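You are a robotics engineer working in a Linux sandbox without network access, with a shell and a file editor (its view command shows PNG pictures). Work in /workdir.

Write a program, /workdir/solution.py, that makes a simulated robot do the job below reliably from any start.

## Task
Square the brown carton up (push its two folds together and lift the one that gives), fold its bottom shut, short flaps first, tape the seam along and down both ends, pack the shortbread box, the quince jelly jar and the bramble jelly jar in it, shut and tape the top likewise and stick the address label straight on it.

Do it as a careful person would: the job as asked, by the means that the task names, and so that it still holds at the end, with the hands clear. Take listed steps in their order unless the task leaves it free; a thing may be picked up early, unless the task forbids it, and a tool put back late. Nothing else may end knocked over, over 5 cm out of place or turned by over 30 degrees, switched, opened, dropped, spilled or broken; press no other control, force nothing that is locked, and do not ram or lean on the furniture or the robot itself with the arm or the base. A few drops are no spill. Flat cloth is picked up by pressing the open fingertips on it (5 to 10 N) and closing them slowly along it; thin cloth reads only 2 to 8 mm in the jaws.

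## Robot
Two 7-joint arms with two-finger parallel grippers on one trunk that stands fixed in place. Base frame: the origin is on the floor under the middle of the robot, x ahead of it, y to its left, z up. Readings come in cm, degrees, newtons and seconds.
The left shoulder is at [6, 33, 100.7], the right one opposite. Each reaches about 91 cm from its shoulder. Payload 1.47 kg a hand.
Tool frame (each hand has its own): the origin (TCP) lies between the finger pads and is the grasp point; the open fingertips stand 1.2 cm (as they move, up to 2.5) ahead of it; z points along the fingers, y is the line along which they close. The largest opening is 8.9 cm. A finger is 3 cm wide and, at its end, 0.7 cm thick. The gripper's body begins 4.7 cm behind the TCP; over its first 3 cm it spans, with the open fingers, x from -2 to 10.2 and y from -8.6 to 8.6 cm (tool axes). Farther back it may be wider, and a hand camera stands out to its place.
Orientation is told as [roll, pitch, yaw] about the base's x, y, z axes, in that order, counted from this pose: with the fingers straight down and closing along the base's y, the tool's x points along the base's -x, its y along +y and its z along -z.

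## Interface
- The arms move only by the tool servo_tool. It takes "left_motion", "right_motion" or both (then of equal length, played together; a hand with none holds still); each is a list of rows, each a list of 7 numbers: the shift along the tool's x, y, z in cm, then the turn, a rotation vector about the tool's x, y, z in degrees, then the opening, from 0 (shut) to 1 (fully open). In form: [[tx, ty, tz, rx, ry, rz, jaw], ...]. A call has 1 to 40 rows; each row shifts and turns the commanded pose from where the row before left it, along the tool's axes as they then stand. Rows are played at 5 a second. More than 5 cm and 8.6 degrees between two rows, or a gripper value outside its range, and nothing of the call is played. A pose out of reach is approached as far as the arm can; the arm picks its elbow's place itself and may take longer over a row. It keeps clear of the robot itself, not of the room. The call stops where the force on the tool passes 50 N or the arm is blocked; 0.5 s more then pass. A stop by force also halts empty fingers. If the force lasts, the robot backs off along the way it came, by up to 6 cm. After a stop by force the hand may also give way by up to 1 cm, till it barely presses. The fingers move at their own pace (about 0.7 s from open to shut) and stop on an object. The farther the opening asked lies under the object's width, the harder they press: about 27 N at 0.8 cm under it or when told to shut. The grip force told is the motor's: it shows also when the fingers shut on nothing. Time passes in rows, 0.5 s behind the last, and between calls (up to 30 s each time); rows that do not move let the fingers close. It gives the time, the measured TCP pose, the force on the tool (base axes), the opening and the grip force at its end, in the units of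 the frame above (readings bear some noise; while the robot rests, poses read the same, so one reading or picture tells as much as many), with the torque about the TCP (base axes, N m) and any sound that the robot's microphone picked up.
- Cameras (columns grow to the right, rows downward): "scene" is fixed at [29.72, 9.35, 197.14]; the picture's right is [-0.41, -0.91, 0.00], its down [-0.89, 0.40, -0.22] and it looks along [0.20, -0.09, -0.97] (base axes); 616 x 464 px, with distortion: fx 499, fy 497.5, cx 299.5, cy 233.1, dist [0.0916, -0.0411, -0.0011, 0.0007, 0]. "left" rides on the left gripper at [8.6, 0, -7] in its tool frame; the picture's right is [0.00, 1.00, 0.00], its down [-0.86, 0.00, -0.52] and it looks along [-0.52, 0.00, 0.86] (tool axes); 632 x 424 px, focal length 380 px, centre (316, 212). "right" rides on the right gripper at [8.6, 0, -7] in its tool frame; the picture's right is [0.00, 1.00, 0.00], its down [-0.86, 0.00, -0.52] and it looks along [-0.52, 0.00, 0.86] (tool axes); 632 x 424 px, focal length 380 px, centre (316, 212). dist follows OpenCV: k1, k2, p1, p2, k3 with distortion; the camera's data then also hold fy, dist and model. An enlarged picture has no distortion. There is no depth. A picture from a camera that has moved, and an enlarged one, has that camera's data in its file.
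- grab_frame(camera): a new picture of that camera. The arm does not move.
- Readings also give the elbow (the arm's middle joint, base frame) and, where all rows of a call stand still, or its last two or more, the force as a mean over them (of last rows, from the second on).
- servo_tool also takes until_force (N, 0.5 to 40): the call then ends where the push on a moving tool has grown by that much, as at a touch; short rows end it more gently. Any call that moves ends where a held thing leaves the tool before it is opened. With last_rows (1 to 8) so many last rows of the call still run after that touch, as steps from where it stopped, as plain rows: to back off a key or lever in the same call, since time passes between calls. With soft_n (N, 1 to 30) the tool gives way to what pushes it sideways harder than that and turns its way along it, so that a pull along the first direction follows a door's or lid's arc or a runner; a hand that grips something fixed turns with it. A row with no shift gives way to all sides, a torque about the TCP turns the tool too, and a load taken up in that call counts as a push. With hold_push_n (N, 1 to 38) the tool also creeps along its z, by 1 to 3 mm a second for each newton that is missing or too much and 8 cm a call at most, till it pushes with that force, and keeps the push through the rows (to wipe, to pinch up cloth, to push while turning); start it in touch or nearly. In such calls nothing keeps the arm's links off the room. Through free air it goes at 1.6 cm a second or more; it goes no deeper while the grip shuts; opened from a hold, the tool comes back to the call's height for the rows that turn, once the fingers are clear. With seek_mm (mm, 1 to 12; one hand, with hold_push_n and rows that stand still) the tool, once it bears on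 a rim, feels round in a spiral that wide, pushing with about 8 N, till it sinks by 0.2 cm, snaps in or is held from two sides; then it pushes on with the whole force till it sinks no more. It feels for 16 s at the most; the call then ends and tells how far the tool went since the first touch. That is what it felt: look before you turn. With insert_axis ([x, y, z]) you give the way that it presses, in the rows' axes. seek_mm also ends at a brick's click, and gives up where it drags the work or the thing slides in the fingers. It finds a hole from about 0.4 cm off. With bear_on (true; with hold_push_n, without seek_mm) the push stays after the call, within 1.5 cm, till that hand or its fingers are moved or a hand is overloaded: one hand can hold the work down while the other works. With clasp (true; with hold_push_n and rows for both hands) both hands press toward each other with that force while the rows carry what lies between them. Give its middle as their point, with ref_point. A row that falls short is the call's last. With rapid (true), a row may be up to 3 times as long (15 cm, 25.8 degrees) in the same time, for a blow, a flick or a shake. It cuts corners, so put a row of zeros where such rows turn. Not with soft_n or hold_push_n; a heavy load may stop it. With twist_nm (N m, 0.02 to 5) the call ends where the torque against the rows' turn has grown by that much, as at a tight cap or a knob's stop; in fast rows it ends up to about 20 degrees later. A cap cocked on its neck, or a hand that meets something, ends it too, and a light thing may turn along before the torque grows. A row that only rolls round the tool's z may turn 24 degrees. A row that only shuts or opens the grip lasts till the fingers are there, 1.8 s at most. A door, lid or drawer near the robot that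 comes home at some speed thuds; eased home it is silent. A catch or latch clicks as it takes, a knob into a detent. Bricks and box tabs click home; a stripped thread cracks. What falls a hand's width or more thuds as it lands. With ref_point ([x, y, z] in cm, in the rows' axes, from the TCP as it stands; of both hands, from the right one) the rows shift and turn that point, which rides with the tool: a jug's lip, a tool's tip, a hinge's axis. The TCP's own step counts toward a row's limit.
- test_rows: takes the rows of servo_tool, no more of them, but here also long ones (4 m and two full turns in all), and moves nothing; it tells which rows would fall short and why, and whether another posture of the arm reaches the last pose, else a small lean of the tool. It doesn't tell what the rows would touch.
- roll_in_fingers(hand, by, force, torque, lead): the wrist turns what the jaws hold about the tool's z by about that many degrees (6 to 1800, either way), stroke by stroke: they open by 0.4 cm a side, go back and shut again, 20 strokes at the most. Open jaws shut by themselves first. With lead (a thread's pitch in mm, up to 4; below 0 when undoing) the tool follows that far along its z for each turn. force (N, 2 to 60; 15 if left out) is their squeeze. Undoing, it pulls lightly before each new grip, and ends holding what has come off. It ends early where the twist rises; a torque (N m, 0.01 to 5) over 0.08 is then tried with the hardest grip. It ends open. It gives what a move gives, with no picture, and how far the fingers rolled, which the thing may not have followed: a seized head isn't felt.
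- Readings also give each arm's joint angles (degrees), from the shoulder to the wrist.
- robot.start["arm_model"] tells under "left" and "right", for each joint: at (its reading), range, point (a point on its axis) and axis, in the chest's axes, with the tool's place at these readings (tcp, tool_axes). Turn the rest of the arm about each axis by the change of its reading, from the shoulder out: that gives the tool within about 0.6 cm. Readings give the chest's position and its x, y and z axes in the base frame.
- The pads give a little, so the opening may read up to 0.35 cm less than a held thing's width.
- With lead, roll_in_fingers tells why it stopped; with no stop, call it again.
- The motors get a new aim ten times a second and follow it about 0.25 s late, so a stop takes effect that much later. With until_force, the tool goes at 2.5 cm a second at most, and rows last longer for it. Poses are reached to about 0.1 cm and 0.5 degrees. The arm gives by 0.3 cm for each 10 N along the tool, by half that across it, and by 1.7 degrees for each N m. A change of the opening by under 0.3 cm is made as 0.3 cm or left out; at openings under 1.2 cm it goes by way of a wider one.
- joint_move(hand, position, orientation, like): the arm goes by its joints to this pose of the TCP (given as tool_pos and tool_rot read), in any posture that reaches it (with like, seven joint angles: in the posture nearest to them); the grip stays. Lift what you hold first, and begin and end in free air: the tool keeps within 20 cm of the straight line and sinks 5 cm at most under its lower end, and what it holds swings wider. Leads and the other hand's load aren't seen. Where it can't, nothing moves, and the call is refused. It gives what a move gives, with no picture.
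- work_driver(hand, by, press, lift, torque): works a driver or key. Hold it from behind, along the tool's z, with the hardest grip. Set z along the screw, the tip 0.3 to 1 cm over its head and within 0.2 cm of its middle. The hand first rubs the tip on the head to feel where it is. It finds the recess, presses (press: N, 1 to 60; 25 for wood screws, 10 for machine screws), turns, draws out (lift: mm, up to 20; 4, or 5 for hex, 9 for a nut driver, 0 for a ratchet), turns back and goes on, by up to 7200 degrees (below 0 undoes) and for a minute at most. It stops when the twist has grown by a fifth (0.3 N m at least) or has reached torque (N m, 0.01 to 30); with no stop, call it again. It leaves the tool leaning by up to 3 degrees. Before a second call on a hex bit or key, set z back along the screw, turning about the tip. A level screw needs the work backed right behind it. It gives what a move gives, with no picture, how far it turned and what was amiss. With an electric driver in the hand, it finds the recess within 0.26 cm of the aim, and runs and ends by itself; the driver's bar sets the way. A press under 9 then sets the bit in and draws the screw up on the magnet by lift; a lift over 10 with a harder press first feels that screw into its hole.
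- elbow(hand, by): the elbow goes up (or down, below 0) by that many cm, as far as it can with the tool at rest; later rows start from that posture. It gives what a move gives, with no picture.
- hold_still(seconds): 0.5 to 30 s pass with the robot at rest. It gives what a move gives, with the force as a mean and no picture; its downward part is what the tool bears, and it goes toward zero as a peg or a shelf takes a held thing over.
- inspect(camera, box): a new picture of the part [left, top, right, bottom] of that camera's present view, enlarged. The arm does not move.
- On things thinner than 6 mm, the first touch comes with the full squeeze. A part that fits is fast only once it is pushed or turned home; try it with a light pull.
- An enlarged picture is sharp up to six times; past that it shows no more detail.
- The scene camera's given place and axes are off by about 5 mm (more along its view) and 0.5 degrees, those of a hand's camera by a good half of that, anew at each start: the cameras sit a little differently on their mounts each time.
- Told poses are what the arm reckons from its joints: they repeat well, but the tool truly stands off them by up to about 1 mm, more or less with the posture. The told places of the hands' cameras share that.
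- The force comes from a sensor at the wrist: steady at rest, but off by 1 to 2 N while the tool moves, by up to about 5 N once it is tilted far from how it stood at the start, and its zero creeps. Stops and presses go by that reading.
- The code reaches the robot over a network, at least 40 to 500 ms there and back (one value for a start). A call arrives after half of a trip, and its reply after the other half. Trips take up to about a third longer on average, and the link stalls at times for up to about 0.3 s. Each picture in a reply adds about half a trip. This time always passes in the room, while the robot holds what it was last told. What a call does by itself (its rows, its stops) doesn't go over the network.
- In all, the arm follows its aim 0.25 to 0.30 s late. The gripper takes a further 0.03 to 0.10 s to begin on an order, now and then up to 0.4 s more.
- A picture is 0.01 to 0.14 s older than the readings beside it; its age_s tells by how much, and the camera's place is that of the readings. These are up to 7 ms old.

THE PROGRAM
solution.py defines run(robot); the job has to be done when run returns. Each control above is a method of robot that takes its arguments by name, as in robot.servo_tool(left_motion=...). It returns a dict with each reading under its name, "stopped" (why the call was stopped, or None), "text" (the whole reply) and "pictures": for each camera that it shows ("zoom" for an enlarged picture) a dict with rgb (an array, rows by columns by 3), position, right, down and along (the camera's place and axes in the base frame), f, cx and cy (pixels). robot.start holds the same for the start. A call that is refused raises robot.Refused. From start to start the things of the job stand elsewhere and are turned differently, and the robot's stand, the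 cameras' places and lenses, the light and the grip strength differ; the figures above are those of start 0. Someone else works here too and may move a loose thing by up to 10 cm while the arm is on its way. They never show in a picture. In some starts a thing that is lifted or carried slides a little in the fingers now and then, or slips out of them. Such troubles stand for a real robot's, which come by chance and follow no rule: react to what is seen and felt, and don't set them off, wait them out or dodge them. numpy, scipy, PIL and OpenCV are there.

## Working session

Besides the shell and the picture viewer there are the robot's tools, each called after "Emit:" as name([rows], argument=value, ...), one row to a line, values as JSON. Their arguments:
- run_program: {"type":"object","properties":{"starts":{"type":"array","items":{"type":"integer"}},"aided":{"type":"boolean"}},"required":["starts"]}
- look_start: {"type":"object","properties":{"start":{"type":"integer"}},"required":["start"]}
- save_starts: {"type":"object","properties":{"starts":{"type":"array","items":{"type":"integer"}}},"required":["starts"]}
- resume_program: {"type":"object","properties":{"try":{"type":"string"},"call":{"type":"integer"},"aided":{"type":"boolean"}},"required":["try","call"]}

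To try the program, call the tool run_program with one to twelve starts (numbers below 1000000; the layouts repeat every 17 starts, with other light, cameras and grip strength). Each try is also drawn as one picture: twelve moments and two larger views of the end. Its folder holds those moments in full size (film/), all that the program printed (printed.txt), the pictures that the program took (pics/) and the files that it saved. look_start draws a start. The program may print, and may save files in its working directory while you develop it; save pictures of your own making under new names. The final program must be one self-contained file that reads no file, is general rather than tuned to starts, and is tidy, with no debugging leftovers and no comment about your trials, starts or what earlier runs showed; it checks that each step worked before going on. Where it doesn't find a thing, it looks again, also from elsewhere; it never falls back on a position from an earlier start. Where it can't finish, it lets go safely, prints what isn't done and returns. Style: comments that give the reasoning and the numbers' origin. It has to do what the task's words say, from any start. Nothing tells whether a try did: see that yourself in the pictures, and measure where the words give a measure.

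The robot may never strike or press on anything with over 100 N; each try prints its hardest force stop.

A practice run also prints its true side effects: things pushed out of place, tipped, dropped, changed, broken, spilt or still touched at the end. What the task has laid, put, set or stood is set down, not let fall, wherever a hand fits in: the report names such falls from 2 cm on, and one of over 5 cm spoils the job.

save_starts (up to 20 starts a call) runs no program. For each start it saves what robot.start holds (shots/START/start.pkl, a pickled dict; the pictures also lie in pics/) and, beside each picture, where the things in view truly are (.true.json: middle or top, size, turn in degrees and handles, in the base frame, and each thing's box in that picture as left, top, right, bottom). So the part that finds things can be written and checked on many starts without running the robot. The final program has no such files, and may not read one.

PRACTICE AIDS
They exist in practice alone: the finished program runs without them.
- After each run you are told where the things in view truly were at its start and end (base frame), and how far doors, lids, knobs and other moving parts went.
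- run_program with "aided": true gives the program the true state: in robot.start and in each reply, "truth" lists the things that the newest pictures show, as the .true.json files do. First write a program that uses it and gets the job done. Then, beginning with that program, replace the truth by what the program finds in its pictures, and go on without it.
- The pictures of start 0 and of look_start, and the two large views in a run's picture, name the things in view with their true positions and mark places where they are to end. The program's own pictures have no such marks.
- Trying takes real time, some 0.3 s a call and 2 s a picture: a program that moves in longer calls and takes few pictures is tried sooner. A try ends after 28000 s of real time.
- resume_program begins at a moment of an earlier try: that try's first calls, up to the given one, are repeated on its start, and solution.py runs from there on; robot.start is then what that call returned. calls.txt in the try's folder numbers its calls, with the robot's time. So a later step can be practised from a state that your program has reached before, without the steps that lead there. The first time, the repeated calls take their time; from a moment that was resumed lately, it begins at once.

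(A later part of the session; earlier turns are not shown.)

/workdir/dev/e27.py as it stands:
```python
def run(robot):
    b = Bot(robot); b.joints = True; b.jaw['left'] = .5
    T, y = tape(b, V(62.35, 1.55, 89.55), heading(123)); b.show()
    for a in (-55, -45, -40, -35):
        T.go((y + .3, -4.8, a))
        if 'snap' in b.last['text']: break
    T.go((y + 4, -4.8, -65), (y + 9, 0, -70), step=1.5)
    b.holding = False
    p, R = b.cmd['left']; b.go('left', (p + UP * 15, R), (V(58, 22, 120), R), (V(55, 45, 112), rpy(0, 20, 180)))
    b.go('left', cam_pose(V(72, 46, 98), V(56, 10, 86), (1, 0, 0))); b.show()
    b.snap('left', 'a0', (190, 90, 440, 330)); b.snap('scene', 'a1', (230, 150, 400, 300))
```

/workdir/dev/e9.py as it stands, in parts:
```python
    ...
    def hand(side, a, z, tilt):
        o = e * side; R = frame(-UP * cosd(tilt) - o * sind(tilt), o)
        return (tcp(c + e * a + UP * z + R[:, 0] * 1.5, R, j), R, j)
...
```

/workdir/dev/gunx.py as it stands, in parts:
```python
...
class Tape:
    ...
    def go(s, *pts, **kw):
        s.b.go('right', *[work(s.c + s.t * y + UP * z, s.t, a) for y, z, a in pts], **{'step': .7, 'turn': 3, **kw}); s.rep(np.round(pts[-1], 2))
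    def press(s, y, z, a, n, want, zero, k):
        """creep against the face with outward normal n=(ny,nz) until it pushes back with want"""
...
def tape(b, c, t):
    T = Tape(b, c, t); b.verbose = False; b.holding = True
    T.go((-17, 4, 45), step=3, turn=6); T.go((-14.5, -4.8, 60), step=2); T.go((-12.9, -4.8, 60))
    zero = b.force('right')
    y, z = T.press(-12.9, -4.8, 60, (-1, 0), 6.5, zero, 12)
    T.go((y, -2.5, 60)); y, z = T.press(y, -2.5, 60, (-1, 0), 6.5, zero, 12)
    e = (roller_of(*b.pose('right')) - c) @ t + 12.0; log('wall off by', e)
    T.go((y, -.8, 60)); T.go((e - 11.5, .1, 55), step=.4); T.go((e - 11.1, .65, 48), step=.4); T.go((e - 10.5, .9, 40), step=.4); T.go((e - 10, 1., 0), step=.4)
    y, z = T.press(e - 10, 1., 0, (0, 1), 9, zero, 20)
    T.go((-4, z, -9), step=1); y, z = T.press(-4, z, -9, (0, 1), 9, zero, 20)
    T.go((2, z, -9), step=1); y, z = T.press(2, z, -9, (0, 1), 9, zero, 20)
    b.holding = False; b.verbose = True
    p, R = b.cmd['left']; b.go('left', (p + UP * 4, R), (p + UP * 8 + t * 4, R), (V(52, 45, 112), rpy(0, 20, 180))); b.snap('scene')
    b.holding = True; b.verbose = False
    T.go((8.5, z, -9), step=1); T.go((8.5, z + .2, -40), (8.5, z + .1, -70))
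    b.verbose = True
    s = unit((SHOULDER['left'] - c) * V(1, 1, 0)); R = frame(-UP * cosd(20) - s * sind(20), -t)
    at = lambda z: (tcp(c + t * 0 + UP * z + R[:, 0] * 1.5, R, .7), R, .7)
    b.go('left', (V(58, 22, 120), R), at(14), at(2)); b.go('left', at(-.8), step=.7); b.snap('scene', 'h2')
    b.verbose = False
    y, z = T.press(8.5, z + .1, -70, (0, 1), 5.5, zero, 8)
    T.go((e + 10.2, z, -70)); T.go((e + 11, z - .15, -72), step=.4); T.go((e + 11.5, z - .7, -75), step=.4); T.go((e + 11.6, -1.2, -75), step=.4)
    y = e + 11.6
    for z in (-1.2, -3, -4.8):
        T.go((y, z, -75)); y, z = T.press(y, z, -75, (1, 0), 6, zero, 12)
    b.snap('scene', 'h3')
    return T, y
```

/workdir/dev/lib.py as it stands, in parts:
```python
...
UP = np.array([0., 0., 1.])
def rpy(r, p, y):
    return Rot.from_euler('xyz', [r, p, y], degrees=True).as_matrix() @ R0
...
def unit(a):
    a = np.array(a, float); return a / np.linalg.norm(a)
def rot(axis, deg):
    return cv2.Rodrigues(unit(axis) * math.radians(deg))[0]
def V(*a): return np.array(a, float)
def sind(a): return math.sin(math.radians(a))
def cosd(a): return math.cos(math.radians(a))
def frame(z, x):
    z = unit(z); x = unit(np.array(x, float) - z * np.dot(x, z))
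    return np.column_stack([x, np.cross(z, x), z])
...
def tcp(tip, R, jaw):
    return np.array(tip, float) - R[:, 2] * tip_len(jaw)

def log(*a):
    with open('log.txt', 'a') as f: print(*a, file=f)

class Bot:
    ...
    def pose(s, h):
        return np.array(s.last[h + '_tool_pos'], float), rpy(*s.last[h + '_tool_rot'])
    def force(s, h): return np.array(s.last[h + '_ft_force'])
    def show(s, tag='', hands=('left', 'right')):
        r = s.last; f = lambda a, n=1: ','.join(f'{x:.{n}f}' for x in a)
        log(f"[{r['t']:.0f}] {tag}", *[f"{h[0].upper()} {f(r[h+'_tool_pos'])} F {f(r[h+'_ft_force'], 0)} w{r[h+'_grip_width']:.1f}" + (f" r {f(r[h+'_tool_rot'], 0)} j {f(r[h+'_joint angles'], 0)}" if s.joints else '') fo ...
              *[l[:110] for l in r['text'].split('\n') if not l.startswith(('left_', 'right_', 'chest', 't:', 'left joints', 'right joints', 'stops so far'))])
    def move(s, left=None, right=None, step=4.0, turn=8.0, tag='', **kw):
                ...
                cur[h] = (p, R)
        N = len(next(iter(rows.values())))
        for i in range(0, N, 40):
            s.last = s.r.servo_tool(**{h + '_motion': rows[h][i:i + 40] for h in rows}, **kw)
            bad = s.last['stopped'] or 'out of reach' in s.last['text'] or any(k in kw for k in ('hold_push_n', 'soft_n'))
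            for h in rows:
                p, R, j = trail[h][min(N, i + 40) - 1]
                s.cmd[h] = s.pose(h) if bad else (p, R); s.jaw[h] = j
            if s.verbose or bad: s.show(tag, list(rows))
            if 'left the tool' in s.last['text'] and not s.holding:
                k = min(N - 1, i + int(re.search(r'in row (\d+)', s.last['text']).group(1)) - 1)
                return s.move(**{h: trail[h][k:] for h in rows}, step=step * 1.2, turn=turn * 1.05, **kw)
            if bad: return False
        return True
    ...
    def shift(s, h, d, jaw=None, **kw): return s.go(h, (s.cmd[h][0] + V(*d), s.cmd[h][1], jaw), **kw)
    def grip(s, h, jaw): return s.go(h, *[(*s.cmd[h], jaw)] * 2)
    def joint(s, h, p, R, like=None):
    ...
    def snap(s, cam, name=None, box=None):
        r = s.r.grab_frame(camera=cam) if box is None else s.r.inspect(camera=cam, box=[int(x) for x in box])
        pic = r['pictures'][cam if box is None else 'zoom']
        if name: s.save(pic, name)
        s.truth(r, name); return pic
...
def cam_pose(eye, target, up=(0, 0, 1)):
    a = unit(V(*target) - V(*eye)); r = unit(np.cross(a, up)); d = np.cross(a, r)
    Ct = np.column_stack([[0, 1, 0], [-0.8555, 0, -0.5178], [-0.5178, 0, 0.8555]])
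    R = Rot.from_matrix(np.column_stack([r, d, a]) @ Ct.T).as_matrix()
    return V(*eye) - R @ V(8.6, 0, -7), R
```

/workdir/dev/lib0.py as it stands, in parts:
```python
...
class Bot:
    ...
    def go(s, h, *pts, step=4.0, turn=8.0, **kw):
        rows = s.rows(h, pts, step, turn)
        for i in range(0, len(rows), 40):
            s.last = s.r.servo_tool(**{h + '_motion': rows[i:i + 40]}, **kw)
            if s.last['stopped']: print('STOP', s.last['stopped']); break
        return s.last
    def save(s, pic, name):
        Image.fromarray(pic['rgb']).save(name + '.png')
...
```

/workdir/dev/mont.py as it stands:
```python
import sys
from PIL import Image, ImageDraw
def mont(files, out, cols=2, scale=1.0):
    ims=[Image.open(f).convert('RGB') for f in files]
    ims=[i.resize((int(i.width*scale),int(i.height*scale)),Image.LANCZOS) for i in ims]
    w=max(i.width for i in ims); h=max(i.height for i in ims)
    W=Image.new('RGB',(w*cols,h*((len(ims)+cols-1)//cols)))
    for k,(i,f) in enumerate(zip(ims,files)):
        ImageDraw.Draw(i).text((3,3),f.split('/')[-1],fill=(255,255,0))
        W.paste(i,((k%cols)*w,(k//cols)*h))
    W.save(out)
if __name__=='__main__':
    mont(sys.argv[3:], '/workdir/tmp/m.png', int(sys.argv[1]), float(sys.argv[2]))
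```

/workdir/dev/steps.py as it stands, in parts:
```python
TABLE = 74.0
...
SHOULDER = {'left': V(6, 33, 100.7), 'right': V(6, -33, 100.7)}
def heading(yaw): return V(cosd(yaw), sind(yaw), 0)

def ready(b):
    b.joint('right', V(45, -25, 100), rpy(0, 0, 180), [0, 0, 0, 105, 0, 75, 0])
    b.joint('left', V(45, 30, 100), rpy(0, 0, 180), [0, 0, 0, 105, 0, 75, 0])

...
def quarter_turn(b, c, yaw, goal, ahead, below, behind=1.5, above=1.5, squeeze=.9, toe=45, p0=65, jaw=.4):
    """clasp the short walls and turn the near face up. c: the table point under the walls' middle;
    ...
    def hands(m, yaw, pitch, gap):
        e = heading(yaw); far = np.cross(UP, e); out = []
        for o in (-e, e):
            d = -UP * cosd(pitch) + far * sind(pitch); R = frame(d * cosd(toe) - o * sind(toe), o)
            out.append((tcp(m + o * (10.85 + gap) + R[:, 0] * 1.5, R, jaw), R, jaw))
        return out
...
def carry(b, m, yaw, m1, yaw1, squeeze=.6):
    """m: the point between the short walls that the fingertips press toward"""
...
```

```bash
cd /workdir; dev/pr; cd runs/$(ls runs | tail -1); tail -1 calls.txt; python3 ../../dev/mont.py 2 .9 h2.png h3.png a0.png a1.png
```

```text
[-17   4  45] roller [-17.36   3.89] F [-0.   0.2] T -0.21 w 2.18
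[-14.5  -4.8  60. ] roller [-14.76  -4.1 ] F [ 0.4 -0.1] T -0.28 w 2.18
[-12.9  -4.8  60. ] roller [-13.52  -4.44] F [ 0.6 -0.2] T -0.29 w 2.18
[-12.5  -4.8  60. ] roller [-12.9   -4.54] F [0.7 0. ] T -0.28 w 2.18
[-12.1  -4.8  60. ] roller [-12.52  -4.59] F [0.4 0.3] T -0.28 w 2.18
[-11.7  -4.8  60. ] roller [-12.12  -4.65] F [-1.4  0.1] T -0.38 w 2.18
[-11.33  -4.8   60.  ] roller [-12.13  -4.87] F [-6.6  0.8] T -0.67 w 2.18 heard: rip
[-11.33  -2.5   60.  ] roller [-12.08  -3.36] F [-5.5 -0.7] T -0.88 w 2.18 heard: rip
wall off by -0.0750128146334692
[-11.33  -0.8   60.  ] roller [-12.03  -1.57] F [-5.5 -0.5] T -0.85 w 2.18 heard: rip
[-11.58   0.1   55.  ] roller [-12.04  -0.35] F [-4.5  0.9] T -0.59 w 2.18
[-11.18   0.65  48.  ] roller [-11.22   0.73] F [0.7 0.2] T -0.22 w 2.18 heard: rip
[-10.58   0.9   40.  ] roller [-10.65   0.98] F [0.4 0.6] T -0.14 w 2.18
[-10.08   1.     0.  ] roller [-9.9   1.03] F [0.6 1.9] T 0.17 w 2.18 heard: rip, rip
[-10.08   0.66   0.  ] roller [-9.94  1.03] F [-0.1  5.8] T 0.21 w 2.18
[-10.08   0.5    0.  ] roller [-9.94  1.02] F [-0.1  8.8] T 0.27 w 2.18
[-4.   0.5 -9. ] roller [-4.18  1.07] F [-0.9  9.8] T -0.1 w 2.18 heard: rip, rip
[-4.    0.56 -9.  ] roller [-4.18  1.07] F [-0.9  9.2] T -0.08 w 2.18
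[ 2.    0.56 -9.  ] roller [1.83 1.06] F [-0.7  8.9] T -0.1 w 2.18 heard: rip, rip
[210]  L 54.8,12.5,97.1 F -0,-1,-1 w4.4 r 0,-39,-57 j 2,-4,15,131,52,31,100 hardest press of base, trunk or arm so far: 32 N stopped in row 3 (left hand): the held thing left the tool; the commanded pose is now the measured one
[214]  L 51.9,45.0,112.0 F 0,-0,-1 w4.4 r -0,20,-180 j -7,-16,-9,115,3,62,-16 hardest press of base, trunk or arm so far: 32 N
   T  57.0 -2.0 84.6 -57.0 90 bbf=90 fbf=90 lbf=90 lw=90 rbf=90
[ 8.5   0.56 -9.  ] roller [8.55 1.09] F [0.3 3.5] T 0.11 w 2.18
[  8.5    0.66 -70.  ] roller [8.59 1.07] F [0.2 3. ] T -0.12 w 2.18 heard: snap, rip
[228]  L 62.5,0.5,94.0 F 0,-1,-1 w6.2 r -10,17,120 j 22,23,9,98,-6,39,-24 hardest press of base, trunk or arm so far: 32 N
[230]  L 62.5,0.4,91.8 F -3,-1,7 w6.4 r -10,18,120 j 22,25,9,100,-6,36,-24 hardest press of base, trunk or arm so far: 32 N
   T h2 57.2 -1.9 84.6 -57.0 90 bbf=90 fbf=90 lbf=90 lw=90 rbf=90
[  8.5    0.36 -70.  ] roller [8.44 1.08] F [0.8 4.7] T -0.43 w 2.18
[ 10.12   0.36 -70.  ] roller [10.05  1.09] F [-0.1  4.3] T -0.44 w 2.18 heard: rip
[ 10.92   0.2  -72.  ] roller [11.    0.82] F [2.6 4. ] T -0.14 w 2.18
[ 11.42  -0.34 -75.  ] roller [11.47  0.39] F [3.5 5.4] T -0.34 w 2.18
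[ 11.52  -1.2  -75.  ] roller [11.55  0.22] F [5.4 9.1] T -0.95 w 2.18
[ 11.52  -1.2  -75.  ] roller [11.56  0.21] F [5.7 9.3] T -0.95 w 2.18
[ 11.52  -3.   -75.  ] roller [11.76 -1.27] F [ 8.8 10.8] T -1.19 w 2.5
[ 11.71  -3.   -75.  ] roller [11.76 -1.29] F [ 6.7 10.3] T -1.27 w 2.5
[ 11.71  -4.8  -75.  ] roller [11.98 -2.93] F [ 8.8 10.8] T -1.42 w 2.73
[ 11.89  -4.8  -75.  ] roller [11.98 -2.99] F [ 7.4 10.5] T -1.43 w 2.77
   T h3 57.5 -1.9 84.6 -57.0 90 bbf=90 fbf=90 lbf=90 lw=90 rbf=90
[243]  L 62.6,0.3,91.7 F 0,-4,5 w6.3 r -10,18,120 j 22,25,9,100,-7,35,-24 R 45.4,27.8,94.1 F -4,6,6 w2.8 r 91,12,-56 j 67,59,6,89,40,-68,-102 hardest press of base, trunk or arm so far: 32 N
[ 12.19  -4.8  -55.  ] roller [12.07 -2.96] F [ 7.8 13.8] T -1.35 w 2.85
[ 12.19  -4.8  -45.  ] roller [12.26 -2.7 ] F [ 9.4 18.3] T -1.38 w 2.89
[ 12.19  -4.8  -40.  ] roller [12.61 -2.53] F [11.9 21.6] T -1.17 w 2.92
[ 12.19  -4.8  -35.  ] roller [12.82 -2.25] F [14.8 24.6] T -1.32 w 2.92
[ 20.89   0.   -70.  ] roller [20.9   0.42] F [0.1 0.2] T 0.36 w 2.18 heard: snap
[262]  L 64.5,38.2,95.4 F -1,-2,-1 w6.2 r 72,3,-172 j -21,40,-10,84,69,98,-42 R 41.2,34.4,100.1 F -0,0,-4 w2.2 r 91,20,-57 j 74,61,9,69,52,-62,-113 hardest press of base, trunk or arm so far: 32 N
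   T a0 58.4 -3.4 84.6 -57.0 90 bbf=90 fbf=90 lbf=90 lw=90
   T a1 58.4 -3.4 84.6 -57.0 90 bbf=90 fbf=90 lbf=90 lw=90
141 262.6 s inspect
```

View /workdir/tmp/m.png

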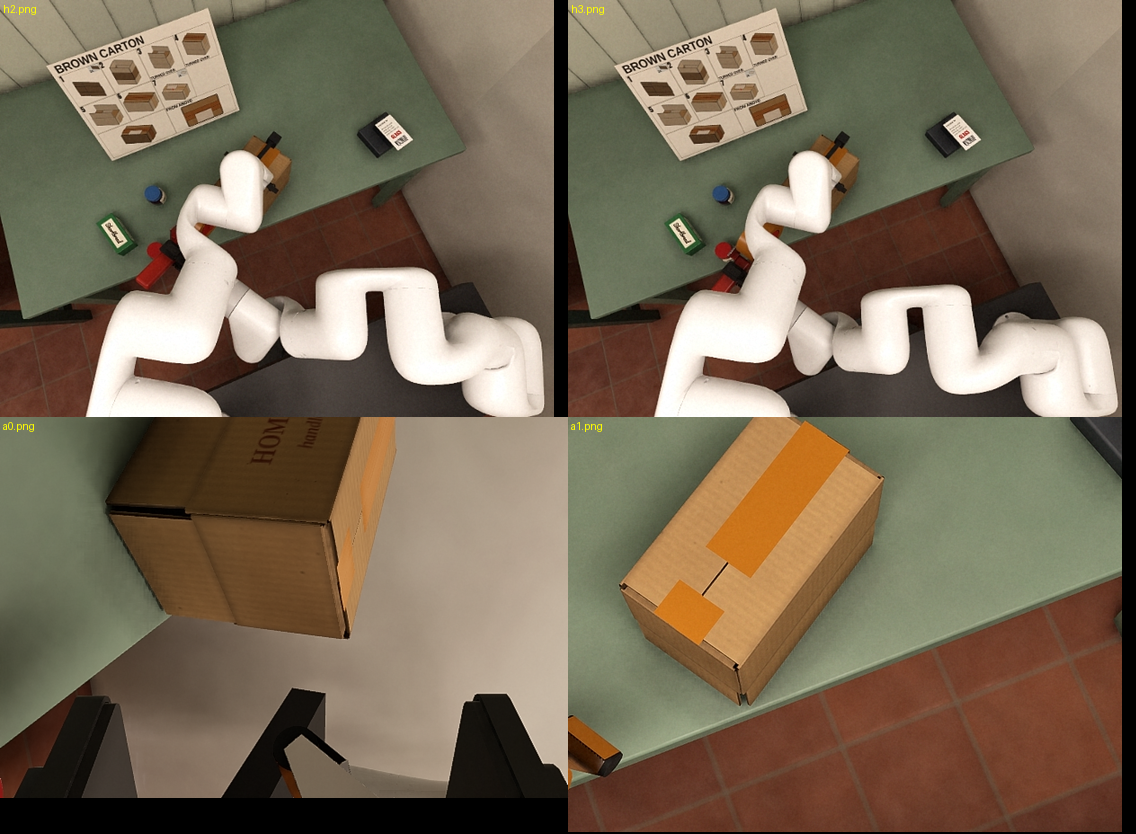

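```bash
cd /workdir/dev
python3 - <<'E'
s=open('lib.py').read()
s=s.replace("            if s.verbose or bad: s.show(tag, list(rows))","            if s.last['stopped']:\n                for h in s.cmd: s.cmd[h] = s.pose(h)\n            if s.verbose or bad: s.show(tag, list(rows))")
s=s.replace("'stops so far'))","'stops so far', 'hardest'))")
s=s.replace("    def grip(s","""    def bear(s, h, n, want, zero=0, k=15):
        for i in range(12):
            F = (s.force(h) - zero) @ n
            if abs(F - want) < max(1, want * .12): return True
            s.shift(h, -n * float(np.clip((want - F) / k, -.6, .6)))
    def grip(s""")
open('lib.py','w').write(s)
s=open('gunx.py').read()
a=s.index("    T.go((8.5, z, -9), step=1)"); e=s.index("    b.snap('scene', 'h3')")
s=s[:a]+'''    T.go((2, z, -9)); y, z = T.press(2, z, -9, (0, 1), 9, zero, 20)
    T.go((9, z, -9), step=1); T.go((9, z + .25, -40), (9, z + .1, -70))
    b.verbose = True
    s = unit((SHOULDER['left'] - c) * V(1, 1, 0)); R = frame(-UP * cosd(20) - s * sind(20), -t)
    at = lambda z: (tcp(c + t * 0 + UP * z + R[:, 0] * 1.5, R, .7), R, .7)
    b.go('left', (V(58, 22, 120), R), at(14), at(2)); zl = b.force('left'); b.go('left', at(-.8), step=.7); b.bear('left', UP, 18, zl); b.snap('scene', 'h2')
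    b.verbose = False
    y, z = T.press(9, z + .1, -70, (0, 1), 5.5, zero, 8)
    T.go((e + 10.2, z, -70)); T.go((e + 11.3, 1.1, -72), (e + 12.4, .5, -75), (e + 12.6, -1.6, -75), step=.5)
    y = e + 12.6
    for z in (-1.6, -3.4, -5.2):
        T.go((y, z, -75)); y, z = T.press(y, z, -75, (1, 0), 6, zero, 12)
'''+s[e:]
open('gunx.py','w').write(s)
E
./mk steps.py gunx.py e27.py
```

```text
(no output)
```

Emit:
resume_program(try="042_start17", call=95, aided=true)

```text
start 17: the program ran to its end; ended at 267 s after 50 calls; force stops 0; side effects: parcel gun is still touched; picture: runs/045_start17/film.png
truly, at the start (base frame, cm): brown carton middle [69.4, 10.8, 74.2], turned -93.0 degrees; shortbread box middle [64.6, 41.2, 76.2], turned -163.0 degrees; brown carton inside top [65.5, 11.0, 80.3], turned -93.0 degrees; quince jelly jar middle [55.6, 31.9, 77.0], turned -65.0 degrees; bramble jelly jar middle [71.6, 27.9, 77.0], turned -4.0 degrees; address label middle [62.9, -43.2, 81.5], turned -75.0 degrees; brown carton right bottom flap middle [61.4, -5.4, 74.4], turned to -0.0 degrees (shut 90.0, open 0.0); brown carton back bottom flap middle [61.3, -0.9, 75.0], turned to 0.0 degrees (shut 90.0, open 0.0); brown carton left bottom flap middle [62.4, 15.6, 74.8], turned to 0.0 degrees (shut 90.0, open 0.0); brown carton front bottom flap middle [61.8, 11.1, 74.2], turned to 0.0 degrees (shut 90.0, open 0.0); brown carton back wall middle [68.9, -1.2, 75.0], turned to 178.0 degrees (shut 90.0, open 0.0); brown carton left wall middle [69.6, 15.3, 74.8], turned to 2.0 degrees (shut 90.0, open 0.0); red tape gun middle [71.9, -23.8, 76.9], turned 5.0 degrees; brown carton back top flap middle [76.5, -1.5, 75.0], turned to 0.0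 degrees (shut 90.0, open 0.0); brown carton left top flap middle [76.9, 15.0, 74.8], turned to 0.0 degrees (shut 90.0, open 0.0)
truly, at the end (base frame, cm): brown carton middle [57.0, -1.7, 84.6], turned -56.0 degrees; shortbread box middle [64.6, 41.2, 76.2], turned -163.0 degrees; brown carton inside top [62.1, 1.7, 88.6], turned -56.0 degrees; quince jelly jar middle [55.6, 31.9, 77.0], turned -65.0 degrees; bramble jelly jar middle [71.6, 27.9, 77.0], turned -4.0 degrees; address label middle [62.9, -43.2, 81.5], turned -75.0 degrees; red tape gun middle [45.1, 28.3, 98.7], turned -58.0 degrees; brown carton left wall middle [56.2, 10.6, 84.6], turned to 89.7 degrees (shut 90.0, open 0.0); brown carton left bottom flap middle [57.9, 8.0, 88.8], turned to 90.0 degrees (shut 90.0, open 0.0); brown carton left top flap middle [56.2, 10.6, 77.4], turned to -0.0 degrees (shut 90.0, open 0.0); brown carton back wall middle [67.3, 5.1, 84.6], turned to 90.3 degrees (shut 90.0, open 0.0); brown carton back bottom flap middle [64.8, 3.4, 89.2], turned to 90.4 degrees (shut 90.0, open 0.0); brown carton front bottom flap middle [59.6, 0.0, 89.2], turned to 90.4 degrees (shut 90.0, open 0.0); leaflet middle [98.7, 16.6, 87.3], turned -87.0 degrees; brown carton right bottom flap middle [66.4, -4.6, 88.8], turned to 90.0 degrees (shut 90.0, open 0.0); brown carton front top flap middle [57.0, -1.7, 77.0], turned to 0.7 degrees (shut 90.0, open 0.0)
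truly, parts that move: brown carton right bottom flap turns from 90 (shut) to 0 (open) degrees: -0 at the start, -0 to 90 on the way, 90 at the end; brown carton back bottom flap turns from 90 (shut) to 0 (open) degrees: 0 at the start, 0 to 90.4 on the way, 90.4 at the end; brown carton left bottom flap turns from 90 (shut) to 0 (open) degrees: 0 at the start, 0 to 90 on the way, 90 at the end; brown carton front bottom flap turns from 90 (shut) to 0 (open) degrees: 0 at the start, 0 to 90.4 on the way, 90.4 at the end; brown carton back wall turns from 90 (shut) to 0 (open) degrees: 178 at the start, 90.3 to 178 on the way, 90.3 at the end; brown carton left wall turns from 90 (shut) to 0 (open) degrees: 2 at the start, 2 to 89.7 on the way, 89.7 at the end; brown carton back top flap turns from 90 (shut) to 0 (open) degrees: 0 at the start, 0 to 1.3 on the way, 1.3 at the end; brown carton left top flap turns from 90 (shut) to 0 (open) degrees: 0 at the start, 0 to 0 on the way, -0 at the end
```

```bash
cd /workdir; dev/pr 18; cd runs/$(ls runs | tail -1); tail -1 calls.txt; python3 ../../dev/mont.py 2 .9 a0.png a1.png
```

```text
[ 2.    0.55 -9.  ] roller [1.77 1.07] F [-0.9  8.6] T -0.08 w 2.18 heard: rip, rip
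[209]  L 54.8,12.5,97.2 F 0,-1,-1 w4.5 r -0,-38,-56 j 2,-4,15,131,52,31,101 stopped in row 3 (left hand): the held thing left the tool; the commanded pose is now the measured one
[213]  L 51.9,45.0,112.0 F 1,0,-1 w4.5 r 0,20,-180 j -7,-16,-9,114,3,62,-17
   T  57.0 -2.0 84.6 -57.0 90 bbf=90 fbf=90 lbf=90 lw=90
[ 2.    0.55 -9.  ] roller [2.1  1.08] F [0.1 9.7] T 0.08 w 2.18
[ 9.    0.55 -9.  ] roller [8.94 1.09] F [-0.3 10.4] T -0.07 w 2.18 heard: rip, rip
[  9.     0.65 -70.  ] roller [8.8  0.91] F [0.3 4.8] T -0.52 w 2.18 heard: rip
[228]  L 62.5,0.5,93.8 F 0,-0,-1 w6.2 r -10,17,120 j 22,23,9,98,-6,39,-24
[230]  L 62.4,0.4,91.8 F -5,-1,7 w6.4 r -10,17,120 j 22,25,9,99,-6,36,-25
[231]  L 62.4,0.1,91.2 F -2,-4,7 w6.4 r -10,18,120 j 22,25,9,100,-6,35,-24
[232]  L 62.6,0.3,91.0 F -2,-1,12 w6.5 r -11,18,120 j 22,25,9,100,-7,34,-24
[234]  L 62.8,0.4,90.9 F -2,-1,14 w6.5 r -11,18,120 j 23,26,8,100,-8,33,-23
[234]  L 62.8,0.4,90.9 F -1,-1,16 w6.5 r -11,18,120 j 23,25,8,101,-8,33,-23
   T h2 57.6 -1.7 84.6 -56.0 90 bbf=90 fbf=90 lbf=90 lw=90 rbf=90
[  9.     0.51 -70.  ] roller [8.89 0.93] F [1.1 6.1] T -0.65 w 2.18
[ 10.1    0.51 -70.  ] roller [9.87 0.91] F [-0.   5.6] T -0.69 w 2.18 heard: rip
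[ 12.5  -1.6 -75. ] roller [12.53 -1.77] F [0.7 0.3] T 0.37 w 2.18
[ 12.5  -1.6 -75. ] roller [12.52 -1.77] F [0.7 0.3] T 0.37 w 2.18
[ 12.1  -1.6 -75. ] roller [12.13 -1.72] F [0.9 0.4] T 0.36 w 2.18
[ 11.7  -1.6 -75. ] roller [12.1  -1.93] F [3.9 0.5] T 0.58 w 2.18
[ 11.48  -1.6  -75.  ] roller [12.06 -1.93] F [5.2 0.8] T 0.75 w 2.18 heard: rip
[ 11.36  -1.6  -75.  ] roller [12.05 -1.94] F [6.2 0.7] T 0.73 w 2.18
[ 11.36  -3.4  -75.  ] roller [12.05 -3.7 ] F [6.7 0.9] T 0.81 w 2.18
[ 11.36  -5.2  -75.  ] roller [12.03 -5.49] F [6.4 0.7] T 0.81 w 2.18 heard: rip
   T h3 57.5 -1.8 84.6 -56.0 90 bbf=90 fbf=90 lbf=90 lw=90 rbf=90
[248]  L 62.9,0.3,90.9 F 1,-2,15 w6.5 r -11,18,120 j 23,26,8,101,-8,33,-24 R 45.2,27.3,92.7 F -4,5,-3 w2.2 r 90,16,-56 j 65,60,8,90,38,-69,-98 heard: rip
[ 11.66  -4.8  -55.  ] roller [11.9  -5.06] F [3.4 0.2] T 0.72 w 2.18
[ 11.66  -4.8  -45.  ] roller [11.84 -4.96] F [3.  0.5] T 0.63 w 2.18
[ 11.66  -4.8  -40.  ] roller [11.94 -5.  ] F [3.3 0.1] T 0.74 w 2.18 heard: snap
[ 20.36   0.   -70.  ] roller [20.35 -0.04] F [ 0.5 -0.1] T 0.37 w 2.18
[259]  L 62.5,0.6,99.7 F 0,-0,-1 w6.1 r -10,17,120 j 21,20,10,93,-5,47,-25 stopped in row 3 (left hand): the held thing left the tool; the commanded pose is now the measured one
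[266]  L 64.5,38.3,95.4 F -1,-2,-1 w6.1 r 72,3,-172 j -23,40,-7,83,68,98,-41 R 41.2,33.8,99.4 F 0,0,-4 w2.2 r 90,20,-57 j 73,61,9,72,52,-62,-112
   T a0 57.0 -1.7 84.6 -56.0 90 bbf=90 fbf=90 lbf=90 lw=90 rbf=90
   T a1 57.0 -1.7 84.6 -56.0 90 bbf=90 fbf=90 lbf=90 lw=90 rbf=90
145 267.1 s inspect
```

View /workdir/tmp/m.png

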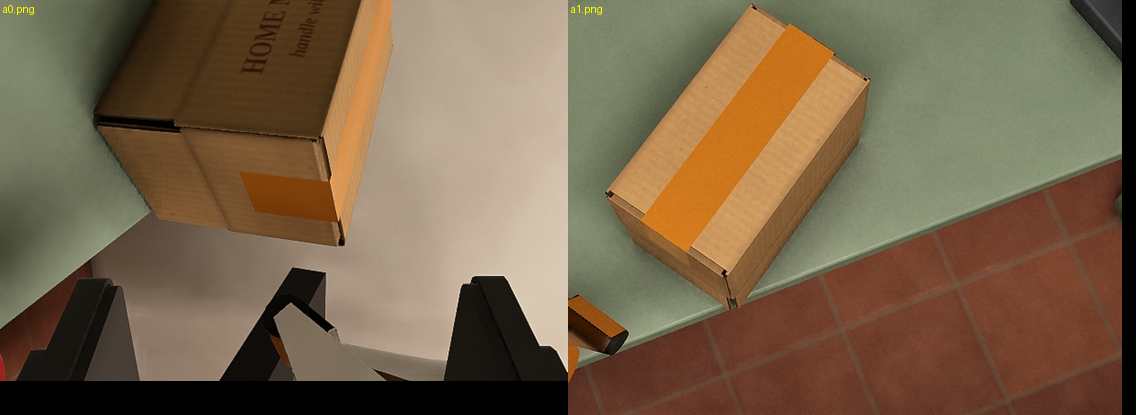

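```bash
cd /workdir
ls runs/001* runs/002* runs/003* | head -60; grep -n "T pre\|T  " runs/034_start17/log.txt | head -5
```

```text
runs/002_start0:
c0.json
c0.png
c1.json
c1.png
calls.txt
card.json
card.png
card1.json
card1.png
film
film.png
g0.json
g0.png
g1.json
g1.png
g2.json
g2.png
g3.json
g3.png
gun.json
gun.png
l0.json
l0.png
l1.json
l1.png
pics
printed.txt
sc1.json
sc1.png
solution.py

runs/003_start0:
c0.json
c0.png
calls.txt
card.json
card.png
film
film.png
g0.json
g0.png
g1.json
g1.png
g1z.json
g1z.png
g2.json
g2.png
g3.json
g3.png
g3z.json
g3z.png
l0.json
l0.png
l1.json
l1.png
pics
printed.txt
solution.py
1:   T  55.4 1.9 84.6 -89.0 90 lw=88
4:   T pre 55.3 3.6 84.6 -88.0 90 lbf=103 lw=87 rbf=110
6:   T  55.2 3.2 84.6 -88.0 90 lbf=53 lw=86 rbf=58
8:   T  55.2 3.2 84.6 -88.0 90 lbf=53 lw=86 rbf=58ls: cannot access 'runs/001*': No such file or directory
```

```bash
cd /workdir/dev; cat >> gunx.py <<'E'
def return_gun(b):
    u = heading(5); h = V(62.7, -26.3, 76.9); p = h + u * 2.8 + UP * .2; R = frame(-UP, -u)
    b.holding = True
    b.go('right', (V(50, 10, 118), rot(UP, 20) @ rpy(0, 90, 180)), (V(62, -30, 116), rpy(0, 90, 180)), turn=6)
    b.go('right', (V(60, -32, 110), rpy(0, 0, 180)), (V(62, -32, 104), rpy(0, 0, -90)), (V(64, -32, 100), R), turn=6)
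    b.go('right', (p + UP * 6, R), (p + UP * 1.5, R), step=2); b.go('right', (p - UP * .5, R), step=.4, until_force=4)
    b.holding = False
    b.grip('right', .6); b.go('right', (p + UP * 18, R), (V(55, -28, 102), rpy(0, 0, -90)), (V(45, -25, 100), rpy(0, 0, 180), 1))
E
cat > e28.py <<'E'
def middle(b):
    b.snap('scene'); c = b.T['brown carton']; k = b.T['back wall']
    return (V(*c['centre']) + V(*k['centre'])) / 2 * V(1, 1, 0) + UP * TABLE
def run(robot):
    b = Bot(robot); b.joints = True; b.jaw['left'] = .7
    b.go('left', (V(50, 48, 108), rpy(0, 20, 180), 1))
    return_gun(b)
    b.go('left', (V(45, 30, 100), rpy(0, 0, 180), 1))
    c = middle(b); carry(b, c + UP * 11, b.T['brown carton']['yaw'], V(60, 5, 85), -90)
    c = middle(b); quarter_turn(b, c, b.T['brown carton']['yaw'], V(62, 5, 0), 6.35, 10.65)
    log(b.T['brown carton'], b.T.get('back wall'))
    ready(b); b.snap('scene', 'q1')
E
./mk steps.py gunx.py e28.py
```

```text
(no output)
```

Emit:
resume_program(try="045_start17", call=145, aided=true)

```text
start 17: the program ran to its end; ended at 337 s after 30 calls; force stops 0; side effects: none; picture: runs/046_start17/film.png
truly, at the start (base frame, cm): brown carton middle [69.4, 10.8, 74.2], turned -93.0 degrees; shortbread box middle [64.6, 41.2, 76.2], turned -163.0 degrees; brown carton inside top [65.5, 11.0, 80.3], turned -93.0 degrees; quince jelly jar middle [55.6, 31.9, 77.0], turned -65.0 degrees; bramble jelly jar middle [71.6, 27.9, 77.0], turned -4.0 degrees; address label middle [62.9, -43.2, 81.5], turned -75.0 degrees; brown carton right bottom flap middle [61.4, -5.4, 74.4], turned to -0.0 degrees (shut 90.0, open 0.0); brown carton back bottom flap middle [61.3, -0.9, 75.0], turned to 0.0 degrees (shut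 90.0, open 0.0); brown carton left bottom flap middle [62.4, 15.6, 74.8], turned to 0.0 degrees (shut 90.0, open 0.0); brown carton front bottom flap middle [61.8, 11.1, 74.2], turned to 0.0 degrees (shut 90.0, open 0.0); brown carton back wall middle [68.9, -1.2, 75.0], turned to 178.0 degrees (shut 90.0, open 0.0); brown carton left wall middle [69.6, 15.3, 74.8], turned to 2.0 degrees (shut 90.0, open 0.0); red tape gun middle [71.9, -23.8, 76.9], turned 5.0 degrees; brown carton back top flap middle [76.5, -1.5, 75.0], turned to 0.0 degrees (shut 90.0, open 0.0); brown carton left top flap middle [76.9, 15.0, 74.8], turned to 0.0 degrees (shut 90.0, open 0.0)
truly, at the end (base frame, cm): brown carton middle [60.6, 4.9, 86.5], turned -89.0 degrees; shortbread box middle [64.6, 41.2, 76.2], turned -163.0 degrees; quince jelly jar middle [55.6, 31.9, 77.0], turned -65.0 degrees; bramble jelly jar middle [71.6, 27.9, 77.0], turned -4.0 degrees; address label middle [62.9, -43.2, 81.5], turned -75.0 degrees; brown carton left top flap middle [53.3, 15.5, 80.3], turned to -0.0 degrees (shut 90.0, open 0.0); brown carton right top flap middle [53.5, -5.9, 80.4], turned to -0.0 degrees (shut 90.0, open 0.0); brown carton left wall middle [60.5, 15.6, 80.3], turned to 89.7 degrees (shut 90.0, open 0.0); brown carton front top flap middle [53.0, 4.8, 86.5], turned to 0.3 degrees (shut 90.0, open 0.0); brown carton right wall middle [60.7, -5.8, 80.3], turned to 89.7 degrees (shut 90.0, open 0.0); brown carton left bottom flap middle [64.7, 12.5, 80.4], turned to 89.9 degrees (shut 90.0, open 0.0); label stand middle [65.5, -42.5, 77.7], turned -75.0 degrees; brown carton right bottom flap middle [64.9, -2.7, 80.4], turned to 89.9 degrees (shut 90.0, open 0.0); brown carton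 front bottom flap middle [65.2, 4.9, 83.5], turned to 90.3 degrees (shut 90.0, open 0.0); brown carton back top flap middle [53.0, 4.8, 74.2], turned to 1.3 degrees (shut 90.0, open 0.0); red tape gun middle [71.7, -23.8, 76.9], turned 5.0 degrees
truly, parts that move: brown carton right bottom flap turns from 90 (shut) to 0 (open) degrees: -0 at the start, -0 to 90 on the way, 89.9 at the end; brown carton back bottom flap turns from 90 (shut) to 0 (open) degrees: 0 at the start, 0 to 90.4 on the way, 90.3 at the end; brown carton left bottom flap turns from 90 (shut) to 0 (open) degrees: 0 at the start, 0 to 90 on the way, 89.9 at the end; brown carton front bottom flap turns from 90 (shut) to 0 (open) degrees: 0 at the start, 0 to 90.4 on the way, 90.3 at the end; brown carton back wall turns from 90 (shut) to 0 (open) degrees: 178 at the start, 90.3 to 178 on the way, 90.3 at the end; brown carton left wall turns from 90 (shut) to 0 (open) degrees: 2 at the start, 2 to 89.7 on the way, 89.7 at the end; brown carton back top flap turns from 90 (shut) to 0 (open) degrees: 0 at the start, 0 to 1.4 on the way, 1.3 at the end; brown carton left top flap turns from 90 (shut) to 0 (open) degrees: 0 at the start, 0 to 0 on the way, -0 at the end
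```

```bash
cd /workdir; dev/pr; cd runs/$(ls runs | tail -1); tail -1 calls.txt; python3 ../../dev/mont.py 3 .7 qt0.png qt1.png q1.png
```

```text
[270]  L 50.0,48.1,108.0 F 0,-0,-1 w8.9 r 0,20,180 j -12,-18,-9,122,6,56,-24
[276]  R 61.9,-29.9,116.0 F -0,0,-4 w2.2 r 51,90,-129 j 14,-3,-7,144,9,-51,-6
[285]  R 63.1,-31.9,101.5 F 1,1,-4 w2.2 r -0,-0,-31 j -49,38,73,83,-37,86,-126
[288]  R 63.9,-31.9,100.1 F 0,0,-4 w2.2 r -0,0,5 j -49,44,76,82,-42,87,-159
[291]  R 65.4,-26.1,78.7 F 0,0,-4 w2.2 r -0,0,5 j -38,58,62,92,-56,65,-148
[292]  R 65.4,-26.1,77.2 F -0,0,-2 w2.2 r 0,-0,5 j -38,60,61,92,-58,64,-147 stopped in row 5 (right hand): the force on the tool changed by as much as was asked; the commanded pose now l
[294]  R 65.4,-26.1,77.2 F 0,0,-0 w5.3 r 0,-0,5 j -38,60,61,92,-58,64,-147
[301]  R 45.0,-24.9,99.8 F 0,0,0 w8.9 r 0,-0,180 j -65,-39,62,125,34,79,-17
[303]  L 45.1,29.9,100.0 F -0,-0,0 w8.9 r -0,0,180 j -5,-16,8,128,2,68,2
   T  57.0 -1.7 84.6 -56.0 90 bbf=90 fbf=90 lbf=90 lw=90 rbf=90
[308]  L 53.5,14.1,85.8 F 0,-1,-2 w3.5 r 19,-38,-68 j 5,8,20,134,112,7,33 R 69.8,-11.3,85.6 F -0,0,0 w3.6 r -56,-22,152 j -141,-51,132,92,102,80,-8
[310]  L 54.5,12.7,85.8 F -4,4,2 w3.6 r 19,-38,-68 j 6,11,21,131,111,5,35 R 68.9,-10.2,85.7 F 4,-5,-0 w3.6 r -55,-21,151 j -139,-49,133,95,102,77,-8
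   T ca0 57.2 -1.9 84.7 -57.0 90 bbf=90 fbf=90 lbf=90 lw=90 rbf=90
[313]  L 59.9,18.6,85.9 F -2,5,0 w3.6 r 19,-38,-102 j -7,19,12,119,59,41,43 R 59.2,-8.5,85.6 F 0,-6,2 w3.6 r -55,-22,117 j -109,-26,130,128,136,38,-18
   T ca1 54.0 4.9 84.6 -90.0 90 bbf=90 fbf=90 lbf=90 lw=90 rbf=90
[315]  L 59.8,19.6,85.9 F -0,-1,-1 w3.5 r 19,-38,-102 j -8,19,11,119,59,43,42 R 59.1,-9.4,85.6 F 0,1,-0 w3.6 r -56,-22,118 j -110,-26,129,129,134,39,-18
[317]  L 59.8,22.6,99.9 F -1,-1,-1 w3.5 r 19,-38,-102 j -10,6,8,113,48,59,56 R 59.1,-12.4,99.6 F 0,1,-0 w3.6 r -56,-22,118 j -102,2,123,129,101,17,1
   T ca2 53.9 5.0 84.6 -90.0 90 bbf=90 fbf=90 lbf=90 lw=90 rbf=90
   T  53.9 5.0 84.6 -90.0 90 bbf=90 fbf=90 lbf=90 lw=90 rbf=90
[321]  L 58.0,20.2,86.4 F 0,-2,-2 w3.5 r 72,-17,-132 j -12,16,10,137,120,55,-49 R 58.1,-10.1,86.4 F -0,0,-0 w3.6 r -72,-18,132 j -112,-28,125,137,141,64,-36
[322]  L 58.2,18.6,86.4 F 0,9,-2 w3.6 r 72,-17,-131 j -10,16,11,137,123,53,-50 R 58.2,-8.6,86.3 F -0,-10,2 w3.6 r -72,-17,131 j -111,-28,127,136,144,62,-37
   T qt0 54.1 4.9 84.6 -90.0 90 bbf=90 fbf=90 lbf=90 lw=90 rbf=90
[327]  L 62.6,18.7,82.4 F 1,10,1 w3.6 r -33,-40,-67 j -5,48,4,79,42,81,82 R 62.6,-8.5,82.4 F -0,-11,2 w3.6 r 33,-40,67 j -146,-58,136,76,79,97,78
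   T qt1 60.9 5.0 86.6 -89.0 180 bbf=90 fbf=90 lbf=90 lw=90 rbf=90
[329]  L 62.3,19.6,82.4 F -1,-2,0 w3.5 r -34,-40,-67 j -6,48,4,79,41,82,81 R 62.4,-9.6,82.3 F -0,1,0 w3.6 r 33,-40,67 j -146,-58,136,77,79,98,77
[330]  L 62.0,23.6,96.5 F -0,-2,-0 w3.5 r 0,-45,-90 j -10,22,4,97,45,73,65 R 62.0,-13.6,96.3 F 0,0,-0 w3.6 r 0,-45,90 j -133,-32,124,97,72,84,62
   T qt2 60.6 4.9 86.5 -89.0 180 bbf=90 fbf=90 lbf=90 lw=90 rbf=90
{'name': 'brown carton', 'centre': [60.6, 4.9, 86.5], 'size': [21.0, 9.1, 0.4], 'yaw': -89.0, 'tilt': 180, 'foot_top_z': [86.4, 86.7]} {'name': 'brown carton back wall', 'centre': [60.6, 4.9, 74.2], 'moves': 'turns', 'axis': [1.0,
[335] joint [9, -15, 3, 127, 1, 68, 11] R 45.0,-25.0,100.0 F -0,0,0 w3.6 r 0,0,180 j 9,-15,3,127,1,68,11
[337] joint [5, -16, -1, 128, 0, 68, 4] L 45.0,30.0,100.0 F -0,-0,-0 w3.5 r 0,-0,180 j 5,-16,-1,128,-0,68,4
   T q1 60.6 4.9 86.5 -89.0 180 fbf=90 lbf=90 lw=90 rbf=90
175 336.9 s grab_frame
```

View /workdir/tmp/m.png

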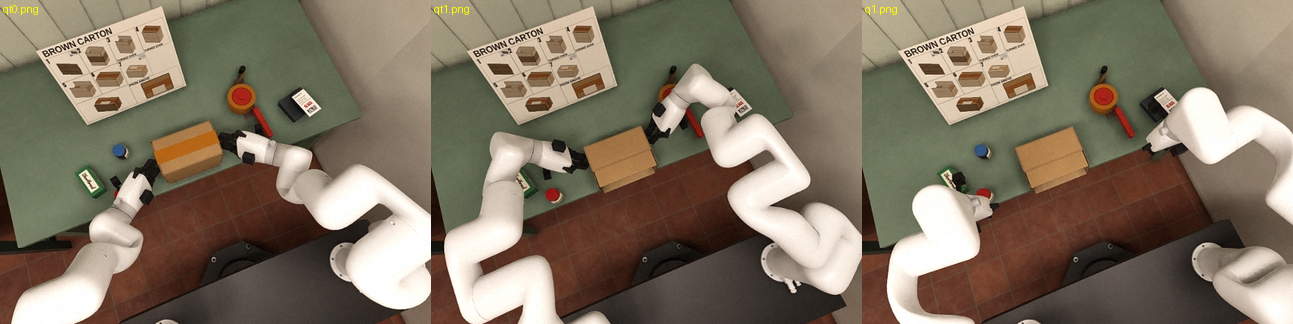

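```bash
cd /workdir/dev; cat > e29.py <<'E'
def middle(b):
    b.snap('scene'); c = b.T['brown carton']; k = b.T['back wall']
    return (V(*c['centre']) + V(*k['centre'])) / 2 * V(1, 1, 0) + UP * TABLE
def run(robot):
    b = Bot(robot); b.joints = True
    c = middle(b); quarter_turn(b, c, b.T['brown carton']['yaw'], V(62, 5, 0), 4.9, 6.35)
    ready(b); b.snap('scene', 'q1')
    for k in b.T: log(k, b.T[k]['centre'], b.T[k].get('size'), b.T[k].get('now'), b.T[k].get('foot_top_z'), b.T[k].get('handles'))
    b.go('left', (V(50, 15, 105), rpy(0, 0, 180), .6))
    b.go('right', cam_pose(V(54, -22, 111), V(54, 15, 111), (1, 0, 0))); b.snap('right', 'side')
    b.go('left', (V(54, 15, 105), rpy(0, 0, 90), .6)); b.snap('right', 'front')
    ready(b)
E
./mk steps.py gunx.py e29.py
```

```text
(no output)
```

Emit:
resume_program(try="046_start17", call=175, aided=true)

```text
start 17: the program crashed; ended at 357 s after 12 calls; force stops 0; side effects: none; picture: runs/047_start17/film.png
truly, at the start (base frame, cm): brown carton middle [69.4, 10.8, 74.2], turned -93.0 degrees; shortbread box middle [64.6, 41.2, 76.2], turned -163.0 degrees; brown carton inside top [65.5, 11.0, 80.3], turned -93.0 degrees; quince jelly jar middle [55.6, 31.9, 77.0], turned -65.0 degrees; bramble jelly jar middle [71.6, 27.9, 77.0], turned -4.0 degrees; address label middle [62.9, -43.2, 81.5], turned -75.0 degrees; brown carton right bottom flap middle [61.4, -5.4, 74.4], turned to -0.0 degrees (shut 90.0, open 0.0); brown carton back bottom flap middle [61.3, -0.9, 75.0], turned to 0.0 degrees (shut 90.0, open 0.0); brown carton left bottom flap middle [62.4, 15.6, 74.8], turned to 0.0 degrees (shut 90.0, open 0.0); brown carton front bottom flap middle [61.8,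 11.1, 74.2], turned to 0.0 degrees (shut 90.0, open 0.0); brown carton back wall middle [68.9, -1.2, 75.0], turned to 178.0 degrees (shut 90.0, open 0.0); brown carton left wall middle [69.6, 15.3, 74.8], turned to 2.0 degrees (shut 90.0, open 0.0); red tape gun middle [71.9, -23.8, 76.9], turned 5.0 degrees; brown carton back top flap middle [76.5, -1.5, 75.0], turned to 0.0 degrees (shut 90.0, open 0.0); brown carton left top flap middle [76.9, 15.0, 74.8], turned to 0.0 degrees (shut 90.0, open 0.0)
truly, at the end (base frame, cm): brown carton middle [66.8, 4.9, 78.7], turned -90.0 degrees; shortbread box middle [64.6, 41.2, 76.2], turned -163.0 degrees; brown carton inside top [60.6, 4.9, 74.8], turned -90.0 degrees; quince jelly jar middle [55.6, 31.9, 77.0], turned -65.0 degrees; bramble jelly jar middle [71.6, 27.9, 77.0], turned -4.0 degrees; address label middle [62.9, -43.2, 81.5], turned -75.0 degrees; brown carton left top flap middle [60.6, 15.6, 86.0], turned to -0.0 degrees (shut 90.0, open 0.0); brown carton right top flap middle [60.6, -5.8, 86.0], turned to -0.0 degrees (shut 90.0, open 0.0); brown carton left wall middle [60.6, 15.6, 78.7], turned to 89.7 degrees (shut 90.0, open 0.0); brown carton back top flap middle [54.5, 4.9, 86.4], turned to 1.3 degrees (shut 90.0, open 0.0); brown carton right wall middle [60.6, -5.8, 78.7], turned to 89.7 degrees (shut 90.0, open 0.0); brown carton back wall middle [54.4, 4.9, 78.7], turned to 90.3 degrees (shut 90.0, open 0.0); brown carton left bottom flap middle [60.6, 12.5, 74.6], turned to 89.9 degrees (shut 90.0, open 0.0); label stand middle [65.5, -42.5, 77.7], turned -75.0 degrees; brown carton front top flap middle [66.8, 4.9, 86.4], turned to 0.3 degrees (shut 90.0, open 0.0); red tape gun middle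 [71.7, -23.8, 76.9], turned 5.0 degrees
truly, parts that move: brown carton right bottom flap turns from 90 (shut) to 0 (open) degrees: -0 at the start, -0 to 90 on the way, 89.9 at the end; brown carton back bottom flap turns from 90 (shut) to 0 (open) degrees: 0 at the start, 0 to 90.4 on the way, 90.2 at the end; brown carton left bottom flap turns from 90 (shut) to 0 (open) degrees: 0 at the start, 0 to 90 on the way, 89.9 at the end; brown carton front bottom flap turns from 90 (shut) to 0 (open) degrees: 0 at the start, 0 to 90.4 on the way, 90.3 at the end; brown carton back wall turns from 90 (shut) to 0 (open) degrees: 178 at the start, 90.3 to 178 on the way, 90.3 at the end; brown carton left wall turns from 90 (shut) to 0 (open) degrees: 2 at the start, 2 to 89.7 on the way, 89.7 at the end; brown carton back top flap turns from 90 (shut) to 0 (open) degrees: 0 at the start, 0 to 2.4 on the way, 1.3 at the end; brown carton left top flap turns from 90 (shut) to 0 (open) degrees: 0 at the start, 0 to 0 on the way, -0 at the end
Traceback (most recent call last):
  File "solution.py", line 346, in run
    for k in b.T: log(k, b.T[k]['centre'], b.T[k].get('size'), b.T[k].get('now'), b.T[k].get('foot_top_z'), b.T[k].get('handles'))
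                         ~~~~~~^^^^^^^^^^
KeyError: 'centre'
```

```bash
cd /workdir; dev/pr 10; cd runs/$(ls runs | tail -1); tail -1 calls.txt; python3 ../../dev/mont.py 3 .8 q1.png side.png front.png
```

```text
[354] joint [12, -15, 0, 127, 0, 68, 12] R 45.0,-25.1,100.0 F 0,0,0 w3.6 r 0,0,180 j 12,-15,-0,127,0,68,12
[356] joint [5, -16, -1, 128, 0, 68, 5] L 44.9,30.0,100.0 F -0,-0,0 w3.5 r -0,0,-180 j 5,-16,-1,128,-0,68,5
   T q1 66.8 4.9 78.7 -90.0 90 lbf=90 lw=90
brown carton [66.8, 4.9, 78.7] [21.0, 9.1, 0.4] None [74.2, 83.3] None
shortbread box [64.6, 41.2, 76.2] [11.0, 5.0, 4.5] None [74.0, 78.5] None
187 356.4 s grab_frameTraceback (most recent call last):
  File "/workdir/runs/047_start17/../../dev/mont.py", line 13, in <module>
    mont(sys.argv[3:], '/workdir/tmp/m.png', int(sys.argv[1]), float(sys.argv[2]))
    ~~~~^^^^^^^^^^^^^^^^^^^^^^^^^^^^^^^^^^^^^^^^^^^^^^^^^^^^^^^^^^^^^^^^^^^^^^^^^^
  File "/workdir/runs/047_start17/../../dev/mont.py", line 4, in mont
    ims=[Image.open(f).convert('RGB') for f in files]
         ~~~~~~~~~~^^^
    fp = builtins.open(filename, "rb")
FileNotFoundError: [Errno 2] No such file or directory: 'side.png'
```

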